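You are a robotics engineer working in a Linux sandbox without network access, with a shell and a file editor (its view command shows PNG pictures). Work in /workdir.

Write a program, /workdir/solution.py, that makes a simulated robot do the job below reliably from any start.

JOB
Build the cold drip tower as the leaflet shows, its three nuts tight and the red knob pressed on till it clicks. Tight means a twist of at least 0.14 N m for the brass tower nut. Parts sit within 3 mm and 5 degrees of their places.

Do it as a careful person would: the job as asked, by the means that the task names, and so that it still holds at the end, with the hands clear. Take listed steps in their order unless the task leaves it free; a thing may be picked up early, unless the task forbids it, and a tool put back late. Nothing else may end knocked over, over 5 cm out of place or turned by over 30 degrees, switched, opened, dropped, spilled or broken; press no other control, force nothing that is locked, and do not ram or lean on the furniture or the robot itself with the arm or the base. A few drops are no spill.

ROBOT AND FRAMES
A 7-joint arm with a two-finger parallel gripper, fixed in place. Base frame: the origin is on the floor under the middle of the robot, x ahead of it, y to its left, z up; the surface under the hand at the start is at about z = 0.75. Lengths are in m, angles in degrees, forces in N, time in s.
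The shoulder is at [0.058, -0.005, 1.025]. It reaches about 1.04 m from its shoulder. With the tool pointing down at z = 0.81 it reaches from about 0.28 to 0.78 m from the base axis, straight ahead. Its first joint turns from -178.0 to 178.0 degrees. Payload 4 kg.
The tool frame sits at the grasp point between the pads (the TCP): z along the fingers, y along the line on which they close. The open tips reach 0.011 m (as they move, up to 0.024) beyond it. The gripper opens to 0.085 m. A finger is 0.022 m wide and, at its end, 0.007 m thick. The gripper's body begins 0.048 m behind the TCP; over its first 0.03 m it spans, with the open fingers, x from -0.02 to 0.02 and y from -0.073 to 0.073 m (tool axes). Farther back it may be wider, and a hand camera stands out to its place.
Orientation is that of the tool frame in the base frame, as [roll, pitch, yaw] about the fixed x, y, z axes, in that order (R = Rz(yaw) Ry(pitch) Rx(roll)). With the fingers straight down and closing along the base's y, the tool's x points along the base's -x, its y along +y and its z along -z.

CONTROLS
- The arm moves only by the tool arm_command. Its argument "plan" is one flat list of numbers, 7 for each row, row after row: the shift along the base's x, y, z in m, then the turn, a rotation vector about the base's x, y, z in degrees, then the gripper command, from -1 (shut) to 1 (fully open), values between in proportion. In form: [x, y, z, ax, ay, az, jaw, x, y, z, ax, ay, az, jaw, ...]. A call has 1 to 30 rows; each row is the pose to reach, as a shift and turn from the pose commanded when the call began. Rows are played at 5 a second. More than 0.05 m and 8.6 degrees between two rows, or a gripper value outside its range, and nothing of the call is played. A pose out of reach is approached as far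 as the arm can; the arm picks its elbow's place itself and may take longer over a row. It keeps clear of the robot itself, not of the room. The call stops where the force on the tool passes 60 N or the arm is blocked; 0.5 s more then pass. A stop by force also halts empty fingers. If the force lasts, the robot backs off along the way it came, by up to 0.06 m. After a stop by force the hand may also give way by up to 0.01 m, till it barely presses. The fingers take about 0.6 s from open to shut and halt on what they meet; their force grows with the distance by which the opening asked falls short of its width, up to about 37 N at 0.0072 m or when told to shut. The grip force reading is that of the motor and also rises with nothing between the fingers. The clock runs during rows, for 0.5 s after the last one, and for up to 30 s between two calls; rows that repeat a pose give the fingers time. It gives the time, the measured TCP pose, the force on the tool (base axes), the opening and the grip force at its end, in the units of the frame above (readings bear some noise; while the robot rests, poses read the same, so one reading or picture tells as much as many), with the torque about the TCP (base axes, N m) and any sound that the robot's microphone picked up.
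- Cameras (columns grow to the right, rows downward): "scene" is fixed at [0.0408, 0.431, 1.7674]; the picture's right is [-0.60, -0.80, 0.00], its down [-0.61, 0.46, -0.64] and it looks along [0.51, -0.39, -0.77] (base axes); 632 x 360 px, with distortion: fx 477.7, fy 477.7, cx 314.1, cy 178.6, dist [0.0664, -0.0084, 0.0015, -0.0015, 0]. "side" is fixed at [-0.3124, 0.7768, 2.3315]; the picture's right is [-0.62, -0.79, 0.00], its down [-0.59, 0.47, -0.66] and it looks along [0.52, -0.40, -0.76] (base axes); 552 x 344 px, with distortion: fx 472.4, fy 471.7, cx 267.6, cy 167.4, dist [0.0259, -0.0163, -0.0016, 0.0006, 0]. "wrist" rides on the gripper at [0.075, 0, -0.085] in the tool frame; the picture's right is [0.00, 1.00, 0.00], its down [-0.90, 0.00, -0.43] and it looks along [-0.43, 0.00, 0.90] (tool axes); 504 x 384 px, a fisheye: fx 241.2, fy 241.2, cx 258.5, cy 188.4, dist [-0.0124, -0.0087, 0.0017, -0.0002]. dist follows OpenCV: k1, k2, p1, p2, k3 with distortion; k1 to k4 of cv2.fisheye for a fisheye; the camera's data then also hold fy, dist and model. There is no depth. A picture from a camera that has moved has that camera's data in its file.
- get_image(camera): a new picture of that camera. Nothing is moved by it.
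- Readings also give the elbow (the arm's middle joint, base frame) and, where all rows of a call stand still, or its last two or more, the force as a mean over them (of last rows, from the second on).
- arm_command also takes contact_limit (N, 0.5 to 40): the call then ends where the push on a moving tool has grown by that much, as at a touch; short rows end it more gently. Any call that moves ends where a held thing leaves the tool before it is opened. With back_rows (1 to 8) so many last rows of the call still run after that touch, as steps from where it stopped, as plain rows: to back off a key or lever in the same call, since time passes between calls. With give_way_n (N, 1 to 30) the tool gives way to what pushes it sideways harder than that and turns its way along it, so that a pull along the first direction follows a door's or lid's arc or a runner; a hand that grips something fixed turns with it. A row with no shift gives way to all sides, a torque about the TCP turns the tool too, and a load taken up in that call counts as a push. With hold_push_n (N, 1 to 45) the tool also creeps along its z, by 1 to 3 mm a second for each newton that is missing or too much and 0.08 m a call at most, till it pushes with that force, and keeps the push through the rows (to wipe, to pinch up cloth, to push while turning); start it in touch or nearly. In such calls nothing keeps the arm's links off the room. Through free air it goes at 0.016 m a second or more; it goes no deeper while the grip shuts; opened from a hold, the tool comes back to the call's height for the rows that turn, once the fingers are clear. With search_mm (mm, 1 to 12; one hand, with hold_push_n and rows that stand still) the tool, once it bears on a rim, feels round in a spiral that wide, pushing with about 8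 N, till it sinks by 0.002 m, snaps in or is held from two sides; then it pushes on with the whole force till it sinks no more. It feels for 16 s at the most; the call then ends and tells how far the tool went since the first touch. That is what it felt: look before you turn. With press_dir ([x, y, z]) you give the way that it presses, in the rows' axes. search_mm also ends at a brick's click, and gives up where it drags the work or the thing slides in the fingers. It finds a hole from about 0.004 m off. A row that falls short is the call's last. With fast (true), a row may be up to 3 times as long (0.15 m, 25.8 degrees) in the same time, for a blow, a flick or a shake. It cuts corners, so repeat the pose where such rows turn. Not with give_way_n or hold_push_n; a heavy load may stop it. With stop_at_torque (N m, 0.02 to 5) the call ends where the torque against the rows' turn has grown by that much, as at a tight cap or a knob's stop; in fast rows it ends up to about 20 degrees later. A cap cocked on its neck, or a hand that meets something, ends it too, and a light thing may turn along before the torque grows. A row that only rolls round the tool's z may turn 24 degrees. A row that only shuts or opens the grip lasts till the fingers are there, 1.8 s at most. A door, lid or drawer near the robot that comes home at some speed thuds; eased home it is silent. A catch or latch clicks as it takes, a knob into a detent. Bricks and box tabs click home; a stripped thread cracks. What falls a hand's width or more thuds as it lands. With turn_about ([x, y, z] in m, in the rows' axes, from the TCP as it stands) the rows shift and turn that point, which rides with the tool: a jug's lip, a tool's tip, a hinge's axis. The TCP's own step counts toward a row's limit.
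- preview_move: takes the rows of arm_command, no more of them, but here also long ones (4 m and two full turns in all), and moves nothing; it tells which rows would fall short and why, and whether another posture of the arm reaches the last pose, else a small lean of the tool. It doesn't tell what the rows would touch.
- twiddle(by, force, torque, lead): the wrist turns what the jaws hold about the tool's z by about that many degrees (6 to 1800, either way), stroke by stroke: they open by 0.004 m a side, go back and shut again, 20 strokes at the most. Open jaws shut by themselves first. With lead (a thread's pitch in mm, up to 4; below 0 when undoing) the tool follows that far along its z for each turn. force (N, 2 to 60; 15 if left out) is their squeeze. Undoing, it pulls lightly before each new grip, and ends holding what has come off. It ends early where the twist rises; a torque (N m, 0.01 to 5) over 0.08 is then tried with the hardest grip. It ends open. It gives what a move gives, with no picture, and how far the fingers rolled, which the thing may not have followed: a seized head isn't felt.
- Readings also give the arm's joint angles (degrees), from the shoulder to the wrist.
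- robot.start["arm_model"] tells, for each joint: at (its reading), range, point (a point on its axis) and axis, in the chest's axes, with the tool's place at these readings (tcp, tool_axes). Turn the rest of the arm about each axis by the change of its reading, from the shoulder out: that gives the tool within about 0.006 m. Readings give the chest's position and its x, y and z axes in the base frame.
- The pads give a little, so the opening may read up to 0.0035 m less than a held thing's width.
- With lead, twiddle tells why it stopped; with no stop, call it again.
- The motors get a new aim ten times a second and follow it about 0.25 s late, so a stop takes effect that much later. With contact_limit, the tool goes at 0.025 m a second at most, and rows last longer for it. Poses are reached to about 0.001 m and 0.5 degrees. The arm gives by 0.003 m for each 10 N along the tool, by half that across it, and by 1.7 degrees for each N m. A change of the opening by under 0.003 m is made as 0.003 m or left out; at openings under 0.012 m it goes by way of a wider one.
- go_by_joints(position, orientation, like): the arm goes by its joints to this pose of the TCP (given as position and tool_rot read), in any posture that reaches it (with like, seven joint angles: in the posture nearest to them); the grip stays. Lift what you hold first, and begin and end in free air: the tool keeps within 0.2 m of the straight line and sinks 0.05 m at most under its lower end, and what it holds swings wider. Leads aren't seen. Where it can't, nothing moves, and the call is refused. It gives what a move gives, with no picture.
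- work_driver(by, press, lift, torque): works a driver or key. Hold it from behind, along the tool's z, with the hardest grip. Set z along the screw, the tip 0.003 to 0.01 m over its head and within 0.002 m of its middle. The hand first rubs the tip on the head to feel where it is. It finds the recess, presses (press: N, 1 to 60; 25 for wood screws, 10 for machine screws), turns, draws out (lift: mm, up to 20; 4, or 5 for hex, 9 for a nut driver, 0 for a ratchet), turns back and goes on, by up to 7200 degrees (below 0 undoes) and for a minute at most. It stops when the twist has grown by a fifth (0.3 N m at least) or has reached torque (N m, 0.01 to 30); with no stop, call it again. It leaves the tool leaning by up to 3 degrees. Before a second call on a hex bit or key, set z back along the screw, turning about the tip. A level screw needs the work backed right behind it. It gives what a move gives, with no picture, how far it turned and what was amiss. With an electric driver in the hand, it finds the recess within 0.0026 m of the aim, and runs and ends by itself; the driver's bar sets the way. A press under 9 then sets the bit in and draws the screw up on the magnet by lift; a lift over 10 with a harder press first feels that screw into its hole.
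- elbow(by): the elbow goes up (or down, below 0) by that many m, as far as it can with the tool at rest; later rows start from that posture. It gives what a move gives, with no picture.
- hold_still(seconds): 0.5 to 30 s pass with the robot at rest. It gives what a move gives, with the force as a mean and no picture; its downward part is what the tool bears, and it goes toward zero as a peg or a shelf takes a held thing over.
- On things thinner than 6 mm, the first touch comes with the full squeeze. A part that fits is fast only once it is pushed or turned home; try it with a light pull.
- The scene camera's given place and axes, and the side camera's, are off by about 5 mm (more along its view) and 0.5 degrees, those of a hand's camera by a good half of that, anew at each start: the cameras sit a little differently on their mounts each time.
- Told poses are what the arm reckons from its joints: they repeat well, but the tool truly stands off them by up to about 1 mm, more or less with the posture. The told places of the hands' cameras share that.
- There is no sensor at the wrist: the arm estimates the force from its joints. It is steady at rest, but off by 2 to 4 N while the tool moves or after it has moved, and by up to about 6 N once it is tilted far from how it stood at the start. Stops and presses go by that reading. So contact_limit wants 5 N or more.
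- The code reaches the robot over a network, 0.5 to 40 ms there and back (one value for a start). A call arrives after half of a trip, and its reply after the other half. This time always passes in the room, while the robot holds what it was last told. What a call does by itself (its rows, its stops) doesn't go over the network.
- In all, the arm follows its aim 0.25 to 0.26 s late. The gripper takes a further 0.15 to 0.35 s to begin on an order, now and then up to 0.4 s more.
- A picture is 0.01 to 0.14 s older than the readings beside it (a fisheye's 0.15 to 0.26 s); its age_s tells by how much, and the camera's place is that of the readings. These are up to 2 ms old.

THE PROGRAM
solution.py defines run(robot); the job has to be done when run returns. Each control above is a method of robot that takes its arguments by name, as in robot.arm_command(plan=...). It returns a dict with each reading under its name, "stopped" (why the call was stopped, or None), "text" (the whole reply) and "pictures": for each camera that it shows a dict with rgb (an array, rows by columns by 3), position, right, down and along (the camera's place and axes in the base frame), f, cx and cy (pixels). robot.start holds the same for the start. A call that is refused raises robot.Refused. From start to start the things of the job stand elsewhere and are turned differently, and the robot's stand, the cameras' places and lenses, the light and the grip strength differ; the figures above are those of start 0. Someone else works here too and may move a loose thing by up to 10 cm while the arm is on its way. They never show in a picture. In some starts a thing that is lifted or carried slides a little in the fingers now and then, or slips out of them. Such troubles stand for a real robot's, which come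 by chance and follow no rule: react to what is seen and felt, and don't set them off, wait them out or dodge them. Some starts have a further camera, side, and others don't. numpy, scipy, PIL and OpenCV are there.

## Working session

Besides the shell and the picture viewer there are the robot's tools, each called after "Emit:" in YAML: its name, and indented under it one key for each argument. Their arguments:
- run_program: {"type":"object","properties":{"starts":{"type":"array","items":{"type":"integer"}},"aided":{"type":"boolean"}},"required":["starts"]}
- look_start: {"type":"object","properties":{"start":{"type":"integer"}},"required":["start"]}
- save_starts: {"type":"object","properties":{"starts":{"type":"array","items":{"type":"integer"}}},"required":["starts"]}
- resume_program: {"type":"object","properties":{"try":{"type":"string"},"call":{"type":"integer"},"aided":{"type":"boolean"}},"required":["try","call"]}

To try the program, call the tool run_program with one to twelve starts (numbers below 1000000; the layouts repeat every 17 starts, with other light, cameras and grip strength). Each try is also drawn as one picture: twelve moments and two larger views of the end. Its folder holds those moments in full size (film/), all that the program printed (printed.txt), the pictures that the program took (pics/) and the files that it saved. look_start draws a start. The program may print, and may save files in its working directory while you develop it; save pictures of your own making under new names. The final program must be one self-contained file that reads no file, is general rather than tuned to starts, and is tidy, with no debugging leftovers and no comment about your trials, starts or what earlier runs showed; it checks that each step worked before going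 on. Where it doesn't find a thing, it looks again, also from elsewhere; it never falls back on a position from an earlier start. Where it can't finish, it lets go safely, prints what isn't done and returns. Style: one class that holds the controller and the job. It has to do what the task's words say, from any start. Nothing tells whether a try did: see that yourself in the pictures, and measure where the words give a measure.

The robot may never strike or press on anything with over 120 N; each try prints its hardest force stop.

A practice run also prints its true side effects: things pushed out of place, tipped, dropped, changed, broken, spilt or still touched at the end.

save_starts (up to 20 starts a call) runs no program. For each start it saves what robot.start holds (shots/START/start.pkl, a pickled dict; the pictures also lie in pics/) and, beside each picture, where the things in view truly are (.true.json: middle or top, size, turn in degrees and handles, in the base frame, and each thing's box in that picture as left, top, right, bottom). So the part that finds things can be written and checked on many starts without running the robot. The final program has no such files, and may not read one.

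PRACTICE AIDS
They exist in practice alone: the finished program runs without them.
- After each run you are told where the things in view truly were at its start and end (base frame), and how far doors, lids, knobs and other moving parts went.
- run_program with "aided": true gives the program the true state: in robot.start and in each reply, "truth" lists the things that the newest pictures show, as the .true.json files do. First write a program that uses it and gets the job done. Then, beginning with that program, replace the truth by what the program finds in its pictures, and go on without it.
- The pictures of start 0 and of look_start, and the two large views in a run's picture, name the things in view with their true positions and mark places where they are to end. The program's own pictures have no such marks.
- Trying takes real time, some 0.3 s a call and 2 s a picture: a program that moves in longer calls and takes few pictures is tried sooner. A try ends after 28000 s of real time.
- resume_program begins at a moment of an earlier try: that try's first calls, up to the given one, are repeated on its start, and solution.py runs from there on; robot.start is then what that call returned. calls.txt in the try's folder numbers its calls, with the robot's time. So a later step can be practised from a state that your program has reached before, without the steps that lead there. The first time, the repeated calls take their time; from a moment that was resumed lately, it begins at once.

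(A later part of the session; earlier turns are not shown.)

```bash
cd /workdir && ls && ls src dev && wc -l src/*.py solution.py && cat build.sh && sed -n 1,60p dev/devtail.py
```

```text
__pycache__
build.sh
dev
exp
mk.sh
old
pics
runs
shots
solution.py
src
start0
tmp
dev:
__pycache__
ba.py
brief.sh
cam.py
crop.py
devtail.py
ed.py
hand.py
ikchk.py
kin.py
lib.py
mont.py
odd.py
ortho.py
rec.py
rec.sh
rz.py
sinks.py
slides.py
t1.py
t10.py
t11.py
t12.py
t13.py
t14.py
t15.py
t16.py
t17.py
t18.py
t19.py
t2.py
t20.py
t21.py
t22.py
t23.py
t24.py
t25.py
t26.py
t27.py
t28.py
t29.py
t3.py
t30.py
t31.py
t32.py
t33.py
t34.py
t35.py
t36.py
t37.py
t38.py
t39.py
t4.py
t40.py
t41.py
t42.py
t43.py
t5.py
t50.py
t51.py
t52.py
t53.py
t54.py
t55.py
t56.py
t57.py
t6.py
t7.py
t8.py
t9.py
top.py
v.py

src:
00_head.py
05_picture.py
10_parts.py
20_arm.py
30_eye.py
35_survey.py
36_fallen.py
40_plan.py
50_job.py
   111 src/00_head.py
   137 src/05_picture.py
   201 src/10_parts.py
   246 src/20_arm.py
   259 src/30_eye.py
   110 src/35_survey.py
   117 src/36_fallen.py
   131 src/40_plan.py
   352 src/50_job.py
  1816 solution.py
  3480 total
#!/bin/sh
# ./build.sh -> final program; ./build.sh dev -> with logging subclass
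cd /workdir && cat src/*.py > solution.py && [ -n "$1" ] && cat dev/devtail.py >> solution.py
python3 -c "import ast;ast.parse(open('/workdir/solution.py').read())" && wc -l /workdir/solution.py


import pickle, time, traceback
FULL = False
LAY = []
STRESS = 0
DROPS, MORE = ['shelf', 'nut', 'pillar'], 2
np.set_printoptions(suppress=True, linewidth=200, precision=1)
NAMES = {'tower base': BASE, 'wooden pillar': PILLAR, 'ring shelf': SHELF, 'banded carafe': CARAFE, 'carafe funnel': FUNNEL, 'amber grounds glass': AMBER,
         'steel filter': FILTER, 'spreader dish': DISH, 'blue water glass': BLUE, 'valve needle': NEEDLE, 'wooden lid': LID}


class Spy:
    def __init__(s, robot): s.r = robot; s.start = robot.start; s.Refused = robot.Refused; s.last = None; s.n = 0
    def __getattr__(s, name):
        def call(**k):
            s.last = getattr(s.r, name)(**k); s.n += 1; return s.last
        return call


class Dev(TowerBuilder):
    def __init__(s, robot):
        super().__init__(Spy(robot)); s.file = open('log.pks', 'wb'); s.out = open('dev.txt', 'w'); s.looks = 0; s.tag = ''; s.t0 = time.time(); s.truth = []; s.known = set(robot.start);  s.rng = np.random.default_rng(int(abs(robot.start['position'][0]) * 1e4))
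        s.drops = list(DROPS) + list(s.rng.choice(['shelf', 'nut', 'filter', 'dish', 'lid', 'knob', 'funnel'], MORE, replace=False))
    def say(s, *a): print("%4.0f" % s.now["clock"], *[str(x).replace("the force on the tool changed by as much as was asked; the commanded pose now lies on the row's line, as far along as the tool got", "TOUCH") for x in a], file=s.out, flush=True)
    def take(s, reply):
        super().take(reply)
        extra = [l for l in reply['text'].split('\n') if l.split(':')[0] not in s.known and not l.startswith(("joints allow", "strokes", "mean force"))]
        extra = [l for l in extra if not l.startswith('stops so far')]
        if 'heard' in reply['text']: extra.append(repr(reply.get('heard')))
        if extra: s.say('      >', ' | '.join(extra).replace('; the commanded pose is now the measured one', '')[:260], 'foot' if s.held else 'tcp', (s.held.p if s.held else s.p) * 1e3, 'F', s.force, 'w%.1f' % (s.width * 1e3))
    def state(s):
        return [(t.kind.name, t.p.copy(), t.R.copy(), t.placed, t is s.held) for t in s.things]
    def look(s):
        v = super().look(); r = s.robot.last; s.truth = r.get('truth') or []; s.looks += 1
        pickle.dump(dict(n=s.looks, tag=s.tag, q=s.now['joint angles'], position=s.now['position'], tool_rot=s.now['tool_rot'], opening=s.now['opening'], pic=r['pictures']['wrist'],
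                         truth=s.truth, things=s.state(), mount=s.mount.copy(), grip=s.grip and (s.grip.p, s.grip.R), traced=s.traced, clock=s.now['clock']), s.file); s.file.flush()
        s.view = v; return v
    def true(s, t):
        c = [x for x in s.truth if NAMES.get(x['name']) is t.kind]
        if not c: return ''
        mid = t.p + t.R @ ([.0155, 0, .006] if t.kind is SHELF else [0, 0, t.kind.height / 2])
        x = min(c, key=lambda x: np.linalg.norm(x['centre'] - mid)); e = x['centre'] - mid
        if t.kind is SHELF: e = x['centre'] - .0155 * level(x['yaw'] + 90.) - t.p - t.R[:, 2] * .006
        return 'TRUE-EST %s tilt %s%s' % (e * 1e3, x['tilt'], ' yaw %.1f' % wrap(x['yaw'] + 90 - bearing(t.R[:, 0]), 120) if t.kind.three_armed else '')
    def align(s, group, views, reach=5 * MM):
        p, R = group[0].p, group[0].R; a = super().align(group, views, reach); t = group[0]
        s.say('   #%d confirm' % s.looks, t.kind.name, len(group), 'agree %.2f' % a, 'moved', (t.p - p)[:2] * 1e3, '%.1f' % turn_between(R, t.R)[2], s.true(t)); return a
    def bear_down(s, **k):
        p = s.p; super().bear_down(**k); s.say('      BEAR', 'search' if k else '', (s.p - p) * 1e3, 'foot %.1f' % (s.held.p[2] * 1e3), 'F', s.force)
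    def find_in_hand(s, view):
        t = s.held; p, R = t.p, t.R; a = s.agreement([t], [view])[0]; super().find_in_hand(view)
        s.say('      in hand agree %.2f>%.2f' % (a, s.agreement([t], [view])[0]), 'moved', (t.p - p) * 1e3, 'turn(tool)', turn_between(R, t.R) @ s.R, 'w%.1f' % (s.width * 1e3), s.true(t))
    def survey(s):
        s.tag = 'survey'; s.say('SURVEY from #%d' % (s.looks + 1))
        try: super().survey()
        except RuntimeError as e: s.say('MISHAP in survey', e); raise
        s.say('   mount', np.round(s.mount * [1e3, 1e3, 1e3, 10, 10, 10], 1), 'base %.3f' % span(s.base.p - s.shoulder), ' '.join('%s %.2f' % (t.kind.name[:4], t.merit) for t in s.things if not t.placed and t is not s.rack))
    def pick(s, thing, station):
        s.tag = 'pick'; s.say('PICK', thing.kind.name, thing.p[:2] * 1e3, 'lean %.0f gap %.1f' % (np.degrees(np.arctan2(station.R[2, 0], -station.R[2, 2])), station.gap * 1e3), np.degrees(station.q).round(), 'real %.0f call %d' % (time.time() - s.t0, s.robot.n))
```

```bash
cd /workdir && cat src/00_head.py src/05_picture.py src/10_parts.py
```

```text
"""Builds the cold drip tower of the leaflet, guided by the wrist camera and by touch.

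Lengths are in m and angles in degrees, except joint angles, which are in radians.
"""
import contextlib
import itertools
from types import SimpleNamespace as Record

import cv2
import numpy as np
from scipy.spatial.transform import Rotation

MM = 0.001
UP = np.array([0.0, 0.0, 1.0])
TABLE = 0.75
FULL_WIDTH = 0.085
HAND_LENGTH = 0.31


def unit(v):
    return v / (np.linalg.norm(v, axis=-1, keepdims=True) + 1e-12)


def level(angle):
    """Horizontal unit vectors at these compass angles."""
    a = np.radians(angle)
    return np.stack([np.cos(a), np.sin(a), 0 * a], -1)


def bearing(v):
    return np.degrees(np.arctan2(v[..., 1], v[..., 0]))


def span(v):
    """Horizontal length."""
    return np.hypot(v[..., 0], v[..., 1])


def wrap(angle, period=360.0):
    return (angle + period / 2) % period - period / 2


def turn(vector):
    return Rotation.from_rotvec(vector, degrees=True).as_matrix()


def turn_between(R0, R1):
    return Rotation.from_matrix(R1 @ np.swapaxes(R0, -1, -2)).as_rotvec(degrees=True)


def squared(R, like):
    """The axes R, tipped a little so that their z runs like that of the others."""
    return turn(np.degrees(np.cross(R[:, 2], like[:, 2]))) @ R


def aim(heading, lean):
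    """Tool axes with the camera on the heading's side and the fingers leaning that way."""
    heading, lean = np.broadcast_arrays(np.asarray(heading, float), np.radians(lean)[...])
    z = level(heading) * np.sin(lean)[..., None] - UP * np.cos(lean)[..., None]
    y = level(heading - 90)
    return np.stack([np.cross(y, z), y, z], -1)


def at_height(p, z):
    return np.array([p[0], p[1], z])


def balls(corner, opposite, radius):
    """Spheres (x, y, z, radius) that fill a box."""
    axes = []
    for low, high in np.sort([corner, opposite], 0).T:
        room = max(high - low - 2 * radius, 0)
        axes.append((low + high - room) / 2 + np.linspace(0, room, int(np.ceil(room / radius / 1.3)) + 1))
    return np.array([(*c, radius) for c in itertools.product(*axes)])


def link(start, end, half_depth, radius):
    """Spheres that fill a finger link running between two (y, z) points of the tool frame."""
    count = int(np.ceil(np.linalg.norm(np.subtract(end, start)) / radius / 1.3)) + 1
    across = balls((-half_depth, 0, 0), (half_depth, 0, 0), radius)[:, 0]
    return np.array([(x, y, z, radius) for y, z in np.linspace(start, end, count) for x in across])


def tip_reach(width):
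    """How far the fingertips stand beyond the TCP at this opening."""
    return np.sqrt(0.05715 ** 2 - (width / 2 - 0.0049) ** 2) - 0.032


def hand_shape(width):
    """The hand at this opening as spheres in the tool frame."""
    half, tip = width / 2 / MM, tip_reach(width) / MM
    knee = (half + 26, tip - 48)
    root = (np.interp(half, [0, 9.5, 31], [57, 60, 64]), np.interp(half, [0, 9.5, 31, 42.5], [-66, -72, -85, -92]))
    finger = np.vstack([
        balls((-11, half, tip - 38), (11, half + 7, tip), 3.5),
        link((half + 9, tip - 23), (half + 9, tip - 38), 11, 4.5),
        link((half + 8, tip - 46), knee, 13.5, 6.5),
        link(knee, root, 13.5, 6.5),
        link(root, (34, -92), 13.5, 7),
        link((half + 8, tip - 52), (13, -84), 19.5, 6)])
    body = np.vstack([
        balls((-20, -22, -49), (20, 22, -80), 8),
        balls((-30, -42, -80), (30, 42, -106), 13),
        balls((-55, -16, -86), (-30, 16, -122), 7),
        balls((33, -45, -150), (72, 45, -172), 11),
        [(82, y, -101, 16) for y in (-4, 4)],
        [(x, y, z, 8) for x, z in np.linspace((37, -123), (72, -108), 5) for y in (-6, 6)],
        [(0, 0, z, 38.5) for z in range(-122, -240, -16)],
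        [(0, 0, z, 48) for z in range(-250, -340, -22)]])
    return np.vstack([finger, finger * [1, -1, 1, 1], body]) * MM

def remounted(view, mount):
    """The same view from a camera that is shifted and turned by this much, in its own axes."""
    return Record(**{**vars(view), "eye": view.eye + view.R @ mount[:3], "R": view.R @ turn(mount[3:])})


def project(view, points):
    x, y, z = np.moveaxis((points - view.eye) @ view.R, -1, 0)
    off_axis = np.hypot(x, y) + 1e-12
    angle = np.minimum(np.arctan2(off_axis, z), 1.5)
    scale = angle * np.polyval([*view.dist[::-1], 1], angle ** 2) / off_axis
    return np.stack([x * scale, y * scale], -1) * view.f + view.centre


def lookup(image, pixels, method=cv2.INTER_LINEAR):
    """Values of an image at a two-dimensional array of pixel places; zero outside it."""
    return cv2.remap(image, pixels.astype(np.float32), None, method)


def edge_field(image, clear):
    """Cosine and sine of twice the edge normal's angle, fading to zero where there is no edge."""
    dx, dy = cv2.Scharr(image, -1, 1, 0) / 32, cv2.Scharr(image, -1, 0, 1) / 32
    xx, yy, xy = (dx * dx).sum(2), (dy * dy).sum(2), (dx * dy).sum(2)
    grain = np.median((xx + yy)[clear]) if clear.any() else 0
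    return np.dstack([xx - yy, 2 * xy]) * (clear / (xx + yy + 4 * grain + 3))[..., None].astype(np.float32)


def nearest_edges(view, pixels, normals, reach):
    """How far along its normal each pixel is from a marked edge, and whether there is one in reach."""
    steps = np.arange(-reach - 1.25, reach + 1.3, 0.25)
    profile = lookup(view.image, pixels[:, None] + steps[:, None] * normals[:, None], cv2.INTER_CUBIC)
    slope = np.linalg.norm(profile[:, 6:] - profile[:, :-6], axis=2)
    before, here, after, steps = slope[:, :-2], slope[:, 1:-1], slope[:, 2:], steps[4:-4]
    merit = np.where((here >= before) & (here > after), np.sqrt(here) * np.exp(-(steps / reach) ** 2), 0)
    best = np.arange(len(pixels)), merit.argmax(1)
    fraction = (before - after)[best] / np.minimum(before - 2 * here + after, -1e-6)[best] / 2
    return steps[best[1]] + 0.25 * fraction, np.where(merit[best] > 0, np.clip(here[best] / 12 - 0.4, 0, 1), 0)


def trace(view, outline, p, R):
    """For a stack of poses: an outline's points, their pixels and normals, and which face the camera."""
    points, along, facing = (outline[:, i:i + 3] @ np.swapaxes(R, 1, 2) for i in (0, 3, 6))
    points, girth = points + p[:, None], outline[:, 9:]
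    side = np.cross(along, view.eye - points)
    ratio = np.minimum(np.abs(girth) / np.linalg.norm(side, axis=2, keepdims=True), 1)
    points = points + np.abs(girth) * ratio * np.cross(unit(side), along) + girth * np.sqrt(1 - ratio ** 2) * unit(side)
    pixels = project(view, points)
    normals = unit(project(view, points + 0.1 * MM * along) - pixels)[..., ::-1] * [1, -1]
    return points, pixels, normals, ((facing * unit(view.eye - points)).sum(2) > -0.02) & (ratio[..., 0] < 0.6)


def circle(radius, z, centre=(0, 0), angles=None, solid=False):
    """Outline rows (point, tangent, facing, girth) of a level circle; sizes in mm.

    A circle low on a solid part shows only on the side that faces the camera."""
    if angles is None:
        angles = np.linspace(0, 360, int(np.clip(2.4 * radius, 14, 60)), endpoint=False)
    out = level(np.asarray(angles, float))
    return np.hstack([(radius * out + (*centre, z)) * MM, np.cross(UP, out), out * solid, 0 * out[:, :1]])


def wall(radius, low, high, centre=(0, 0), spacing=6):
    """Outline rows of the two flanks of an upright cylinder; sizes in mm."""
    heights = np.linspace(low, high, int((high - low) / spacing) + 2)
    return np.array([(*centre, z, *UP / MM, 0, 0, 0, girth) for z in heights for girth in (-radius, radius)]) * MM


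def faced(outline, way):
    """An outline that shows only from a part's top (1) or foot (-1), or from that side as well."""
    return outline + np.r_[np.zeros(6), way * UP, 0]


def drum(radius, low, high):
    """The outline of a cylinder as it shows from any side: its flanks, lower rim and upper rim; sizes in mm."""
    flanks = wall(radius, low + 1, high - 1, spacing=np.clip((high - low) / 25, 1.2, 3))
    return [flanks, faced(circle(radius, low, solid=True), -1), faced(circle(radius, high, solid=True), 1)]


def turned(outline, R):
    return np.hstack([outline[:, i:i + 3] @ R.T for i in (0, 3, 6)] + [outline[:, 9:]])


def tilt_of(thing):
    """The angle by which a thing is off upright."""
    return np.degrees(np.arctan2(span(thing.R[:, 2]), thing.R[2, 2]))


def lies(thing):
    return bool(tilt_of(thing) > 35 and thing.kind.flanks)


def own_outline(thing):
    return np.vstack(thing.kind.flanks) if lies(thing) else thing.kind.outline


def joint_outline(group):
    """The outline of several things together, about the first one's foot."""
    return np.vstack([turned(own_outline(thing), thing.R) + [*thing.p - group[0].p, *[0] * 7] for thing in group])


def displace(group, motion):
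    """Shifts several things together and turns them about the first one's foot."""
    pivot, R = group[0].p, turn(motion[3:])
    for thing in group:
        thing.p, thing.R = pivot + R @ (thing.p - pivot) + motion[:3], R @ thing.R


def middle_of(thing):
    return thing.p + thing.R[:, 2] * thing.kind.height / 2


def columns_of(thing):
    """A thing, standing or not, as upright cylinders (x, y, radius, top)."""
    (x, y, radius, top), slant, columns = thing.kind.solids.T, span(thing.R[:, 2]), []
    for share in np.linspace(1, 0, 1 + lies(thing) + int(slant * thing.kind.height / 0.008)):
        spots = thing.p + np.c_[x, y, top * share] @ thing.R.T
        columns.append(np.c_[spots[:, :2], radius, spots[:, 2] + radius * slant])
    return np.vstack(columns)


def floor_of(thing):
    """The height of a thing's lowest point."""
    rims = np.vstack(thing.kind.flanks or [circle(thing.kind.radius / MM, 0)])
    return thing.p[2] + (rims[:, :3] @ thing.R[2]).min()


def spheres_of(kind):
    """A part as spheres about its foot."""
    found = []
    for x, y, radius, top in kind.solids:
        size = min(radius, 0.006)
        for z in np.linspace(size, max(top - size, size), int(top / size / 1.6) + 1):
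            for ring in np.arange(radius - size, -MM, -1.6 * size):
                angles = np.linspace(0, 360, int(5 * ring / size) + 2)[1:]
                found += [(*centre, size) for centre in (x, y, z) + ring * level(angles)]
    return np.array(found)


ROD_CIRCLE = 0.062
LEAST_MERIT, CLOSE_MERIT, FALLEN_MERIT = 0.25, 0.35, 0.4
THIRDS = np.array([0.0, 120.0, 240.0])
ROD_SPOTS = ROD_CIRCLE / MM * level(THIRDS)[:, :2]


def kind(name, count, solids, outline, rings=(), face=None, tint=None, grip=(0, 0, 0), least_merit=LEAST_MERIT, **more):
    """A kind of part; sizes in mm, from the middle of its foot.

    solids: upright cylinders (x, y, radius, top) that contain it. outline: the edges that it shows.
    rings: the circles (radius, height) by which it is first found. face: points that show its tint.
    grip: the width between the pads, their height, and how far the fingertips reach past that.
    least_merit: how well it must match to count as found."""
    solids = np.array(solids, float) * MM
    width, grip_height, grip_depth = np.array(grip) * MM
    return Record(**{
        "name": name, "count": count, "solids": solids, "outline": np.vstack(outline), "rings": np.array(rings) * MM,
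        "face": face, "tint": tint, "width": width, "grip_height": grip_height, "grip_depth": grip_depth,
        "height": solids[:, 3].max(), "radius": (span(solids) + solids[:, 2]).max(), "stands_at": TABLE,
        "glass": False, "three_armed": False, "turns": np.arange(0, 360, 5.0),
        "tint_spread": (0.28, 0.12, 0.14), "least_merit": least_merit, "flanks": [], "tilts": (), **more})


def may_topple(part, tilts, holds, flanks):
    """Adds to a kind the tilts at which it can lie, the heights at which it is then held, and its outline so."""
    part.tilts, part.holds, part.flanks = tilts, np.array(holds) * MM, flanks


def thing_at(part, p, R=np.eye(3), stray=False):
    """A thing of this kind; a stray one has been found after a fall."""
    return Record(kind=part, p=p, R=R, placed=False, stray=stray, merit=0)


def shelf_outline():
    arm = np.vstack([
        circle(44, 12, angles=np.arange(26, 95, 5.2)), circle(3.7, 12, (62, 0)),
        circle(13, 12, (62, 0), np.arange(-75, 76, 15)),
        [np.r_[np.array([x, side * (19.2 - x / 10), 12]) * MM, unit(np.array([10, -side, 0])), 0, 0, 0, 0]
         for x in (47, 52, 57) for side in (-1, 1)]])
    return [circle(24.3, 12)] + [turned(arm, turn(UP * angle)) for angle in THIRDS]


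BASE = kind("base", 1, [(0, 0, 80, 16), (0, 0, 38, 22)] + [(*spot, 3, 254) for spot in ROD_SPOTS],
            [circle(79.4, 15), circle(33.1, 20.7), circle(38.1, 20.7)]
            + [row for spot in ROD_SPOTS for row in (wall(2.75, 30, 251, spot, 9), circle(2.35, 254, spot))],
            [(79.4, 15), (33.1, 20), (38.1, 20)], three_armed=True)
SHELF = kind("shelf", 2, [(0, 0, 44, 12)] + [(*spot * k, 13.5, 12) for spot in ROD_SPOTS for k in (0.75, 1)],
             shelf_outline(), [(24.3, 12), (44, 12)], grip=(20, 10, 7), least_merit=0.5, three_armed=True, turns=THIRDS)
PILLAR = kind("pillar", 6, [(0, 0, 9, 100)],
              [circle(8.8, 100), circle(3.4, 100), wall(8.7, 10, 95, spacing=9), circle(8.7, 0, solid=True)],
              [(8.8, 100), (3.4, 100)], grip=(17.5, 88, 14), least_merit=0.36, stands_at=TABLE + 0.01)
CARAFE = kind("carafe", 1, [(0, 0, 31.7, 62), (0, 0, 26, 70)],
              [circle(25.9, 70), circle(23.2, 70), circle(31.9, 51), circle(31.9, 38)],
              [(25.9, 70), (31.9, 51), (31.9, 38)], circle(31.5, 44), (-0.33, 0.13, 0.03), (63, 50, 14), glass=True)
FUNNEL = kind("funnel", 1, [(0, 0, 28, 17)], [circle(28.1, 17)],
              [(28.1, 17)], circle(20, 15), (-0.16, 0.7, 0.47), (56, 14.7, 6), 0.4)
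DISH = kind("dish", 1, [(0, 0, 30.5, 14.5)], [circle(30.5, 14.5)],
            [(30.5, 14.5)], circle(14, 6), (0.5, 0.14, 0.04), (60, 11, 7), 0.45)
LID = kind("lid", 1, [(0, 0, 31, 16)], [circle(31.1, 16), circle(3.9, 16)],
           [(31.1, 16), (3.9, 16)], circle(18, 16), (-0.1, 0.31, 0.24), (63, 13, 5), 0.38)
AMBER = kind("amber glass", 1, [(0, 0, 28, 62)], [circle(28, 62), circle(25.2, 62), circle(28, 14), wall(28, 20, 56)],
             [(28, 62), (28, 14)], circle(15, 30), (-0.28, 0.29, 0.4), (55, 50, 12), glass=True)
BLUE = kind("blue glass", 1, [(0, 0, 31.9, 78)],
            [circle(31.9, 78), circle(29, 78), circle(31.6, 14), wall(31.6, 20, 72), circle(7.9, 19.6)],
            [(31.6, 78), (31.6, 14)], circle(18, 40), (-0.13, -0.17, -0.3), (63.5, 64, 12), 0.15, glass=True)
FILTER = kind("filter", 1, [(0, 0, 19.5, 4), (0, 0, 5.6, 54)],
              [circle(19.4, 4), circle(5.4, 54, angles=np.arange(0, 360, 12)), wall(1.8, 14, 42, spacing=4)],
              [(19.4, 4), (5.4, 54)], circle(12, 4), (0.08, 0.08, -0.05), (11.5, 50, 7))
NUT = kind("nut", 3, [(0, 0, 10.5, 14.8)], [circle(10.5, 14.8), circle(3.2, 14.8), wall(10.5, 6, 12)],
           [(10.5, 12)], circle(6.8, 14.8), (0, 0.2, 0.42), (21, 11.5, 8), 0.32, tint_spread=(0.28, 0.12, 0.3))
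KNOB = kind("knob", 1, [(0, 0, 9.6, 14)], [circle(9.3, 14), circle(9.6, 0.5, solid=True), wall(9.6, 3, 10)],
            [(9.4, 12)], circle(4.5, 14), (-0.12, 0.62, 0.39), (19.3, 11.5, 8), 0.32)
NEEDLE = kind("needle", 1, [(0, 0, 3.5, 100), (0, 0, 6.5, 32)],
              [circle(3.3, 100), wall(3.4, 42, 97, spacing=5), circle(6.3, 30)],
              [], wall(0, 45, 95), (-0.55, 0.06, 0.38), (7, 92, 8), 0.15, stands_at=TABLE + 0.012)
RACK = kind("rack", 1, [(x, y, 27, 10) for x in range(-50, 101, 25) for y in (-25, 25)]
            + [(x, y, 5, 35) for x in (-50, 0, 50) for y in (-26, 26)] + [(98, 0, 12, 28)], [circle(11, 26, (98, 0))])
ROD = kind("rod", 3, [(0, 0, 3, 254)], [wall(2.75, 30, 251)], grip=(6, 50, 16), turns=np.zeros(1))
LOOKALIKES = [[SHELF], [CARAFE, FUNNEL, DISH, LID, AMBER, BLUE], [FILTER, NUT, KNOB]]
ON_THE_TABLE = sum(LOOKALIKES, [])
NEEDLE_SPOT = 0.098

may_topple(PILLAR, (90,), (55, 70, 88), drum(8.7, 0, 100))
may_topple(CARAFE, (90,), (40, 50), drum(31.9, 38, 51) + drum(31.7, 0, 60)[:2] + [circle(25.9, 70)])
may_topple(AMBER, (90,), (40, 50), drum(28, 14, 62) + drum(23, 0, 14)[:2])
may_topple(BLUE, (90,), (50, 64), drum(31.7, 20, 78) + drum(23, 0, 20)[:2])
may_topple(FILTER, (105,), (48,), drum(19.2, 0, 3.5)[1:] + drum(1.6, 20, 41)[:1] + drum(5.5, 42, 54))
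may_topple(NEEDLE, (92,), (55, 72, 92), drum(3.3, 34, 100) + drum(6, 17, 33) + drum(3, 2, 16)[:2])
may_topple(KNOB, (90, 180), (10, 7, 4), drum(9.6, 0, 14) + [faced(circle(3.4, 0), -1)] * 3)
may_topple(NUT, (51, 90, 180), (11, 8, 5), drum(10.5, 5, 14.8) + [
    faced(circle(3.2, 14.8), 1), *(faced(rows, -1) for rows in (circle(3.2, 0), *drum(6.5, 0, 5)[:2]))])


def step(part, on, seat, entry, leans, rod=None, offsets=(0,)):
    """A step of the leaflet: the part, what centres it, the height of its foot when home and when it first
    meets the tower, the hand's leans that suit it, and which rod it goes on, counted from the farthest."""
    return Record(kind=part, on=on, seat=TABLE + seat * MM, entry=TABLE + entry * MM, leans=leans, rod=rod,
                  offsets=np.array(offsets) * MM)


STEPS = [
    step(CARAFE, BASE, 16, 23, (-5, 0, -10, 5), offsets=(0, 4, -4)),
    step(FUNNEL, CARAFE, 79, 86, (-5, 0, -10, 5), offsets=(0, 4, -4)),
    *[step(PILLAR, BASE, 16, 254, (58, 64, 52, 70), rod) for rod in range(3)],
    step(SHELF, BASE, 116, 254, (0, 5, -5, 10, -10)),
    step(AMBER, SHELF, 114, 128, (0, 5, -5, 10), offsets=(0, 4, -4)),
    step(FILTER, AMBER, 118, 176, (0, 4, -4)),
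    step(DISH, AMBER, 173, 176, (0, 8, 15)),
    *[step(PILLAR, BASE, 128, 254, (25, 35, 45), rod) for rod in range(3)],
    step(SHELF, BASE, 228, 254, (15, 10, 20, 25)),
    *[step(NUT, BASE, 245.5, 254, (0,), rod) for rod in range(3)],
    step(BLUE, SHELF, 220, 240, (10, 0, 20, 30)),
    step(NEEDLE, BLUE, 224, 240, (0, 8, 15, 25)),
    step(LID, BLUE, 292.3, 298, (10, 0, 20)),
    step(KNOB, NEEDLE, 314.4, 324, (0, 8, 15))]

ON_TABLE = np.diag([3 * MM, 3 * MM, 0, 0, 0, 3])[[0, 1, 5]]
SHELF_PLAY = ([4 * MM, 0, 0, 0, 0, 0], 5), ([0, 4 * MM, 0, 0, 0, 0], 5), ([0, 0, 0, 0, 0, 14], 10)
ANY_WAY = np.diag([2 * MM, 2 * MM, 2 * MM, 2, 2, 2])
FALL_RANGE, LEAST_CHANGE, SWEEP_REACH, LEANING_DOUBT = 0.5, 0.08, 45, 0.1
MOUNT_DOUBT = np.diag([3 * MM, 3 * MM, 7 * MM, 0.4, 0.4, 0.4])
OPPONENTS = np.array([[1 / 3, 1, 0.5], [1 / 3, -1, 0.5], [1 / 3, 0, -1]])
ARM_ROOM = 0.56
FARTHEST_ROD, BASE_DISTANCE = 0.645, 0.56
NUT_HOME, NUT_TORQUE, NUT_PITCH, NUT_LEAST_TURN = TABLE + 0.24, 0.2, 1.0, 1400
KNOB_HOME = TABLE + 0.3096
LEAST_AGILITY = 0.035
ROUTE_HEIGHTS = [(0, 0), (0.95, 0), (0, 0.95), (0.95, 0.95), (1.12, 0), (0, 1.12), (1.12, 0.95), (0.95, 1.12),
                 (1.12, 1.12), (1.2, 1.2), (1.27, 1.27)]
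LEAST_GAP = 2 * MM
HOPS = np.vstack([1.5 * level(np.arange(0, 720, 120) + [0, 0, 0, 60, 60, 60]), 3 * level(np.arange(12) * 150.0)]) * MM
SIGHT_LINE = np.array([(75 * k, 0, -85 * k, 7) for k in np.linspace(0.25, 1, 10)]) * MM
PICK_SPARE, PLACE_SPARE, ROD_SPARE = 16 * MM, 8 * MM, 25 * MM
CELL = 2 * MM
MAP = np.stack(np.meshgrid(np.arange(-0.4, 1.1, CELL), np.arange(-1.05, 1.05, CELL), [0.0]), -1)[:, :, 0]
PATCH = np.stack(np.meshgrid(*[np.arange(-45, 46) * CELL] * 2, [0.0]), -1)[:, :, 0]


def cell_of(points):
    return (points[..., :2] - MAP[0, 0, :2]) / CELL


def match_ring(edges, radius):
    """For each cell of the map, how well the edges run along a circle round it."""
    band, angle = np.exp(-((span(PATCH) - radius) / CELL / 0.8) ** 2), np.radians(2 * bearing(PATCH))
    return sum(cv2.filter2D(edges[..., k], -1, band * wave / band.sum())
               for k, wave in enumerate((np.cos(angle), np.sin(angle))))


def resting(part, spot, floor, tilt, heading):
    """A part that rests on a floor with its middle over a spot, tilted towards this heading."""
    thing = thing_at(part, np.zeros(3), turn(UP * heading) @ turn([0, tilt, 0]), stray=True)
    thing.p = at_height(spot - middle_of(thing), floor - floor_of(thing))
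    return thing


def place(p, R, rise, entry=None, support=None, around=(), slack=0.0):
    """A pose for a part's foot, with a free way this high over it.

    entry: the height at which it first meets something. around: the things that it goes into.
    slack: how far short of it the part may be let go."""
    return Record(p=p, R=R, rise=rise, entry=p[2] if entry is None else entry, support=support, around=list(around),
                  slack=slack)


def grips_from_side(thing, spot):
    """Ways to take a part that lies to a spot, with the fingertips just clear of the floor at both ends."""
    part, grips = thing.kind, []
    ends = [(thing, 0), (thing_at(part, spot.p, spot.R), spot.slack)]
    halfway = (tilt_of(thing) + tilt_of(spot)) / 2
    for more, (rank, height) in itertools.product(range(-40, 41, 10), enumerate(part.holds)):
        R, depth = aim(0, halfway + more), part.grip_depth
        for end, slack in ends:
            lean = np.radians(tilt_of(end) - halfway - more)
            room = end.p[2] + height * end.R[2, 2] - floor_of(end) + slack - 2.5 * MM
            depth = min(depth, (room - 0.011 * abs(np.sin(lean))) / max(np.cos(lean), 0.1))
        if depth > -4 * MM:
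            p = UP * height - R[:, 2] * (tip_reach(part.width) - depth)
            grips.append(Record(p=p, R=R, cost=(0.5 * rank + 0.03 * abs(more)) * MM - depth))
    return grips


def grips_for(part, leans, offsets=(0,)):
    """Ways to hold a part, as TCP poses in its own frame.

    A shelf is held by its ring, and a rod with the pads facing the way that it is to be dragged."""
    spots = [(np.zeros(3), 0, 0)]
    if part is SHELF:
        spots = [(0.034 * level(60 + off), 60 + off + side, 0.1 * abs(off))
                 for off in range(-18, 19, 6) for side in (90, -90)]
    if part is ROD:
        spots = [(np.zeros(3), side + off, 0.1 * abs(off)) for off in range(-50, 51, 10) for side in (90, -90)]
    grips = []
    for (rank, lean), offset, (spot, heading, cost) in itertools.product(enumerate(leans), offsets, spots):
        R = aim(heading, lean)
        height = max(part.grip_height, 3 * MM - part.grip_depth * R[2, 2] + 0.011 * abs(R[2, 0]))
        p = spot + UP * height - R @ [offset, 0, tip_reach(part.width) - part.grip_depth]
        grips.append(Record(p=p, R=R, cost=(cost + 0.5 * rank) * MM + 0.2 * abs(offset)))
    return grips
```

```bash
cd /workdir && cat src/20_arm.py
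```

```text
class TowerBuilder:
    """The controller of arm and camera, and the job."""

    def __init__(self, robot):
        self.robot = robot
        self.now = robot.start
        self.jaw = 1.0
        self.things, self.decoys, self.overviews, self.before = [], [], [], []
        self.base = self.rack = self.rods = self.held = self.upset = self.grip = self.traced = self.line = None
        self.surveys, self.drags, self.sounds = 0, 0, ""
        self.mishaps, self.faults = (RuntimeError, ValueError, robot.Refused), []
        self.bare = self.top = self.first = None
        self.room = np.float32(ARM_ROOM - span(MAP))
        self.mount = np.zeros(6)
        model, chest = self.now["arm_model"], np.array(self.now["chest axes"]).T
        self.zero = np.radians(model["at"])
        self.limits = np.radians(model["range"])
        self.pivots = np.array(model["point"]) @ chest.T + self.now["chest position"]
        self.axes = unit(np.array(model["axis"]) @ chest.T)
        self.tool_at_zero = chest @ model["tcp"] + self.now["chest position"], chest @ np.array(model["tool_axes"]).T
        self.shoulder = at_height(self.pivots[0], self.pivots[1][2])

    # ------------------------------------------------------------------ readings and plain moves

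    @property
    def p(self):
        return np.array(self.now["position"])

    @property
    def R(self):
        return Rotation.from_euler("xyz", self.now["tool_rot"], degrees=True).as_matrix()

    @property
    def q(self):
        return np.radians(self.now["joint angles"])

    @property
    def width(self):
        return float(np.clip(self.now["opening"], 0, FULL_WIDTH))

    @property
    def force(self):
        return np.array(self.now["ft_force"])

    def take(self, reply):
        """Notes the readings of a reply; what is held moves with the tool."""
        self.now = reply
        self.sounds += str(reply.get("heard", ""))
        if self.held:
            self.held.R = self.R @ self.grip.R.T
            self.held.p = self.p - self.held.R @ self.grip.p

    def play(self, rows, **options):
        """Runs rows of shift and turn with the present grip; tells whether they all ran."""
        plan = [float(v) for row in rows for v in (*row, self.jaw)]
        self.take(self.robot.arm_command(plan=plan, **options))
        why = self.now["stopped"] or ""
        if "passed its limit" in why or "left the tool" in why:
            raise RuntimeError(why)
        return not why and "out of reach" not in self.now["text"]

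    def shift(self, by, twist=(0, 0, 0), step=0.03, **options):
        """Moves the tool in a straight line; tells whether it got there."""
        whole = np.concatenate([by, twist])
        count = int(max(1, np.ceil(np.linalg.norm(by) / step), np.ceil(np.linalg.norm(twist) / 6)))
        for done in range(0, count, 30):
            if not self.play([whole * (i + 1) / count for i in range(min(30, count - done))], **options):
                return False
        return True

    def move(self, p, R=None, **options):
        return self.shift(p - self.p, np.zeros(3) if R is None else turn_between(self.R, R), **options)

    def set_jaws(self, width):
        self.jaw = float(np.clip(2 * width / FULL_WIDTH - 1, -1, 1))
        self.play([np.zeros(6)] * 2)

    def rest(self):
        self.take(self.robot.hold_still(seconds=0.5))

    # ------------------------------------------------------------------ kinematics and clearance

    def forward(self, q):
        """TCP, tool axes, joint points and joint axes for a stack of postures."""
        R, t = np.tile(np.eye(3), (len(q), 1, 1)), np.zeros((len(q), 3))
        points, axes = [], []
        for pivot, axis, angle in zip(self.pivots, self.axes, (q - self.zero).T):
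            points.append(R @ pivot + t)
            axes.append(R @ axis)
            cross = np.cross(np.eye(3), axis)
            R = R @ (np.eye(3) + np.sin(angle)[:, None, None] * cross + (1 - np.cos(angle))[:, None, None] * (cross @ cross))
            t = points[-1] - R @ pivot
        return R @ self.tool_at_zero[0] + t, R @ self.tool_at_zero[1], np.stack(points, 1), np.stack(axes, 1)

    def elbow_up(self, p, R):
        """Rough postures for a stack of poses, with the arm in one upright plane."""
        upper, fore = np.linalg.norm(self.pivots[[3, 5]] - self.pivots[[1, 3]], axis=1)
        wrist = p - HAND_LENGTH * R[:, :, 2] - self.shoulder
        far = np.clip(np.linalg.norm(wrist, axis=1), 0.2, upper + fore - 0.002)
        q = np.zeros((len(p), 7))
        q[:, 0] = np.arctan2(wrist[:, 1], wrist[:, 0])
        q[:, 1] = np.arctan2(span(wrist), wrist[:, 2]) - np.arccos((upper ** 2 + far ** 2 - fore ** 2) / (2 * upper * far))
        q[:, 3] = np.arccos((far ** 2 - upper ** 2 - fore ** 2) / (2 * upper * fore))
        rest = Rotation.from_euler("ZY", np.c_[q[:, 0], q[:, 1] + q[:, 3]]).inv().as_matrix() @ (R * [-1, -1, 1])
        q[:, 4] = -np.arctan(rest[:, 1, 2] / (rest[:, 0, 2] + 1e-9))
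        q[:, 5] = np.arctan2(rest[:, 0, 2] * np.cos(q[:, 4]) - rest[:, 1, 2] * np.sin(q[:, 4]), rest[:, 2, 2])
        rest = Rotation.from_euler("ZY", np.c_[-q[:, 4], q[:, 5]]).inv().as_matrix() @ rest
        q[:, 6] = -np.arctan2(rest[:, 1, 0], rest[:, 0, 0])
        flipped = wrap(q * [1, 1, 1, 1, 1, -1, 1] + [0, 0, 0, 0, np.pi, 0, np.pi], 2 * np.pi)
        nearer = np.linalg.norm(flipped - self.q, axis=1) < np.linalg.norm(q - self.q, axis=1)
        fits = np.all(np.abs(flipped[:, [4, 6]]) < np.radians([135, 155]), 1)
        return np.where((fits & (nearer | (np.abs(q[:, 6]) > np.radians(165))))[:, None], flipped, q)

    @staticmethod
    def jacobian(tcp, points, axes):
        return np.concatenate([np.cross(axes, tcp[:, None] - points), 0.3 * axes], 2)

    def agility(self, q):
        """How far a stack of postures is from those in which the tool cannot go every way."""
        tcp, _, points, axes = self.forward(q)
        return np.linalg.svd(self.jacobian(tcp, points, axes), compute_uv=False)[:, -1]

    def inverse(self, p, R, q=None):
        """Postures for a stack of poses, followed up from q if given, and which of them are usable."""
        q = self.elbow_up(p, R) if q is None else q
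        for _ in range(8):
            tcp, axes_now, points, axes = self.forward(q)
            error = np.hstack([p - tcp, 0.3 * np.radians(turn_between(axes_now, R))])
            J = self.jacobian(tcp, points, axes)
            step = (J @ np.linalg.solve(np.swapaxes(J, 1, 2) @ J + 1e-4 * np.eye(6), error[..., None]))[..., 0]
            q = q + step * np.minimum(1, 0.3 / (np.abs(step).max(1, keepdims=True) + 1e-9))
        spare = np.degrees(np.minimum(q - self.limits[:, 0], self.limits[:, 1] - q))
        usable = (np.linalg.norm(error, axis=1) < 0.5 * MM) & np.all(spare > [5, 5, 5, 4, 6, 3, 6], 1)
        return q, usable & (q[:, 3] > np.radians(14)) & (span(points[:, 5] - self.shoulder) > 0.2)

    def columns(self, skip=()):
        """Everything that stands about, as upright cylinders (x, y, radius, top)."""
        standing = [thing for thing in self.things if not any(thing is other for other in (*skip, self.held))]
        return np.vstack([np.zeros((0, 4))] + [columns_of(thing) for thing in standing])

    def clearance(self, q, spheres, columns, landing=False):
        """Least distance from spheres in the tool frame, and from the forearm, to the surroundings.

        For the end of a way straight down (landing), what stays wholly under the hand does not count."""
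        tcp, R, joints, _ = self.forward(q)
        forearm = joints[:, [3]] + np.linspace(0, 1, 8)[:, None] * (joints[:, [5]] - joints[:, [3]])
        centres = np.float32(np.concatenate([tcp[:, None] + spheres[:, :3] @ np.swapaxes(R, 1, 2), forearm], 1))
        radii = np.float32(np.concatenate([spheres[:, 3], np.full(8, 0.055)]))
        lowest = (centres[..., 2] - radii).min(1)
        gap = np.where(landing & (lowest > TABLE + LEAST_GAP), 1, lowest - TABLE)
        gap = np.minimum(gap, (lookup(self.room, cell_of(centres)) - radii).min(1))
        for x, y, radius, top in np.float32(columns):
            near = (lowest < top + (0.5 * MM if landing else 0.05)) & (span(tcp - (x, y, 0)) < 0.45)
            out = np.hypot(centres[near, :, 0] - x, centres[near, :, 1] - y) - radius
            over = centres[near, :, 2] - top
            apart = np.where((out > 0) & (over > 0), np.hypot(out, over), np.maximum(out, over))
            gap[near] = np.minimum(gap[near], (apart - radii).min(1))
        return gap

    def load_shape(self):
        """The hand as it is, with what it holds."""
        spheres = hand_shape(self.width)
        if self.held:
            load = spheres_of(self.held.kind)
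            load[:, :3] = (load[:, :3] - self.grip.p) @ self.grip.R
            spheres = np.vstack([spheres, load])
        return spheres

    def climb(self, q, height, sidestep=np.zeros(3)):
        """Postures that lead from q straight up to this height, drawn in only as far as the reach asks."""
        p, R = (v[0] for v in self.forward(q[None])[:2])
        route = [q]
        for z in np.linspace(p[2], height, int(np.ceil((height - p[2]) / 0.04)) + 1)[1:] if height > p[2] else ():
            wrist = at_height(p, z) + sidestep * min((z - p[2]) / 0.1, 1) - HAND_LENGTH * R[:, 2] - self.shoulder
            distance = np.clip(span(wrist), 0.23, np.sqrt(max(0.725 ** 2 - wrist[2] ** 2, 0.08)))
            goal = self.shoulder + at_height(wrist * distance / span(wrist), wrist[2]) + HAND_LENGTH * R[:, 2]
            route.append(self.within_limits(self.inverse(goal[None], R[None], route[-1][None])[0][0]))
        return route

    def within_limits(self, q):
        return np.clip(q, self.limits[:, 0] + 0.03, self.limits[:, 1] - 0.03)

    @staticmethod
    def filled_in(route, pitch):
        legs = [np.linspace(a, b, int(np.abs(b - a).max() / pitch) + 2)[1:] for a, b in zip(route, route[1:])]
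        return np.vstack([route[0], *legs])

    def route_margin(self, route, spheres, columns):
        """By how much a route of postures keeps more distance than is wanted, at its worst place."""
        path = self.filled_in(route, 0.04)
        gap, tcp = self.clearance(path, spheres, columns), self.forward(path)[0]
        from_ends = [min(0.6 * gap[end], gap[end] - MM) + 0.04 * np.abs(path - path[end]).max(1) for end in (0, -1)]
        wanted = np.minimum(0.025, np.minimum(*from_ends))
        agility = self.agility(path)
        stiff = agility.min() - min(LEAST_AGILITY, *agility[[0, -1]]) * 0.7
        return min((gap - wanted).min(), span(tcp - self.shoulder).min() - 0.2, 0.3 * stiff)

    def routes(self, goal):
        """Routes to a posture, the plainest first: over the top, then also with sidesteps or the arm drawn in."""
        chance = np.random.default_rng(0)
        for attempt, (first, second) in itertools.product(range(16), ROUTE_HEIGHTS):
            sidesteps = chance.normal(0, 0.07, (2, 3)) * [1, 1, 0] * (attempt % 4 > 1)
            up, down = self.climb(self.q, first, sidesteps[0]), self.climb(goal, second, sidesteps[1])
            drawn_in = (up[-1] + down[-1]) / 2 + chance.normal([0, -0.2, 0, 0.4, 0, 0, 0], [0.4, 0.3, 0, 0.3, 0, 0, 0])
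            yield up + [self.within_limits(drawn_in)] * (attempt % 2) + down[::-1]

    def travel(self, goal):
        """Goes to a posture, over or round whatever stands in the way."""
        spheres, columns, best = self.load_shape(), self.columns(), (-1, None)
        for route in self.routes(goal):
            best = max(best, (self.route_margin(route, spheres, columns), route), key=lambda entry: entry[0])
            if best[0] >= 0:
                break
        if best[0] < -0.012:
            raise RuntimeError("there is no free way for the arm")
        self.follow(best[1], spheres, columns)

    def follow(self, route, spheres, columns):
        """Takes the tool along a route; where the arm has room, its elbow is brought back to the route too."""
        path = self.filled_in(route, 0.01)
        tcp, R = self.forward(path)[:2]
        pace = np.maximum(np.linalg.norm(np.diff(tcp, axis=0), axis=1) / 0.035,
                          np.linalg.norm(turn_between(R[:-1], R[1:]), axis=1) / 6)
        rows = np.append(np.flatnonzero(np.diff(np.cumsum(pace) // 1)), len(path) - 1)
        for part in np.array_split(rows, len(rows) // 18 + 1):
            self.play(np.hstack([tcp[part] - self.p, turn_between(self.R, R[part])]))
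            if self.now["stopped"]:
                raise RuntimeError("the arm was stopped on its way: %s" % self.now["stopped"])
            wanted = path[part[-1]]
            elbows = self.forward(np.array([self.q, wanted]))[2][:, 3]
            astray = np.linalg.norm(self.p - tcp[part[-1]]) > 0.01 or np.linalg.norm(turn_between(self.R, R[part[-1]])) > 4
            if astray or np.linalg.norm(elbows[0] - elbows[1]) > 0.09:
                has_room = self.clearance(np.linspace(self.q, wanted, 12), spheres, columns).min() > 0.02
                if not (has_room and self.go_by_joints(wanted)) and astray:
                    raise RuntimeError("the arm could not follow its way")

    def go_by_joints(self, q):
        tcp, R = (v[0] for v in self.forward(q[None])[:2])
        try:
            self.take(self.robot.go_by_joints(
                position=tcp.tolist(), orientation=Rotation.from_matrix(R).as_euler("xyz", degrees=True).tolist(),
                like=np.degrees(q).tolist()))
        except self.robot.Refused:
            return False
        return True
```

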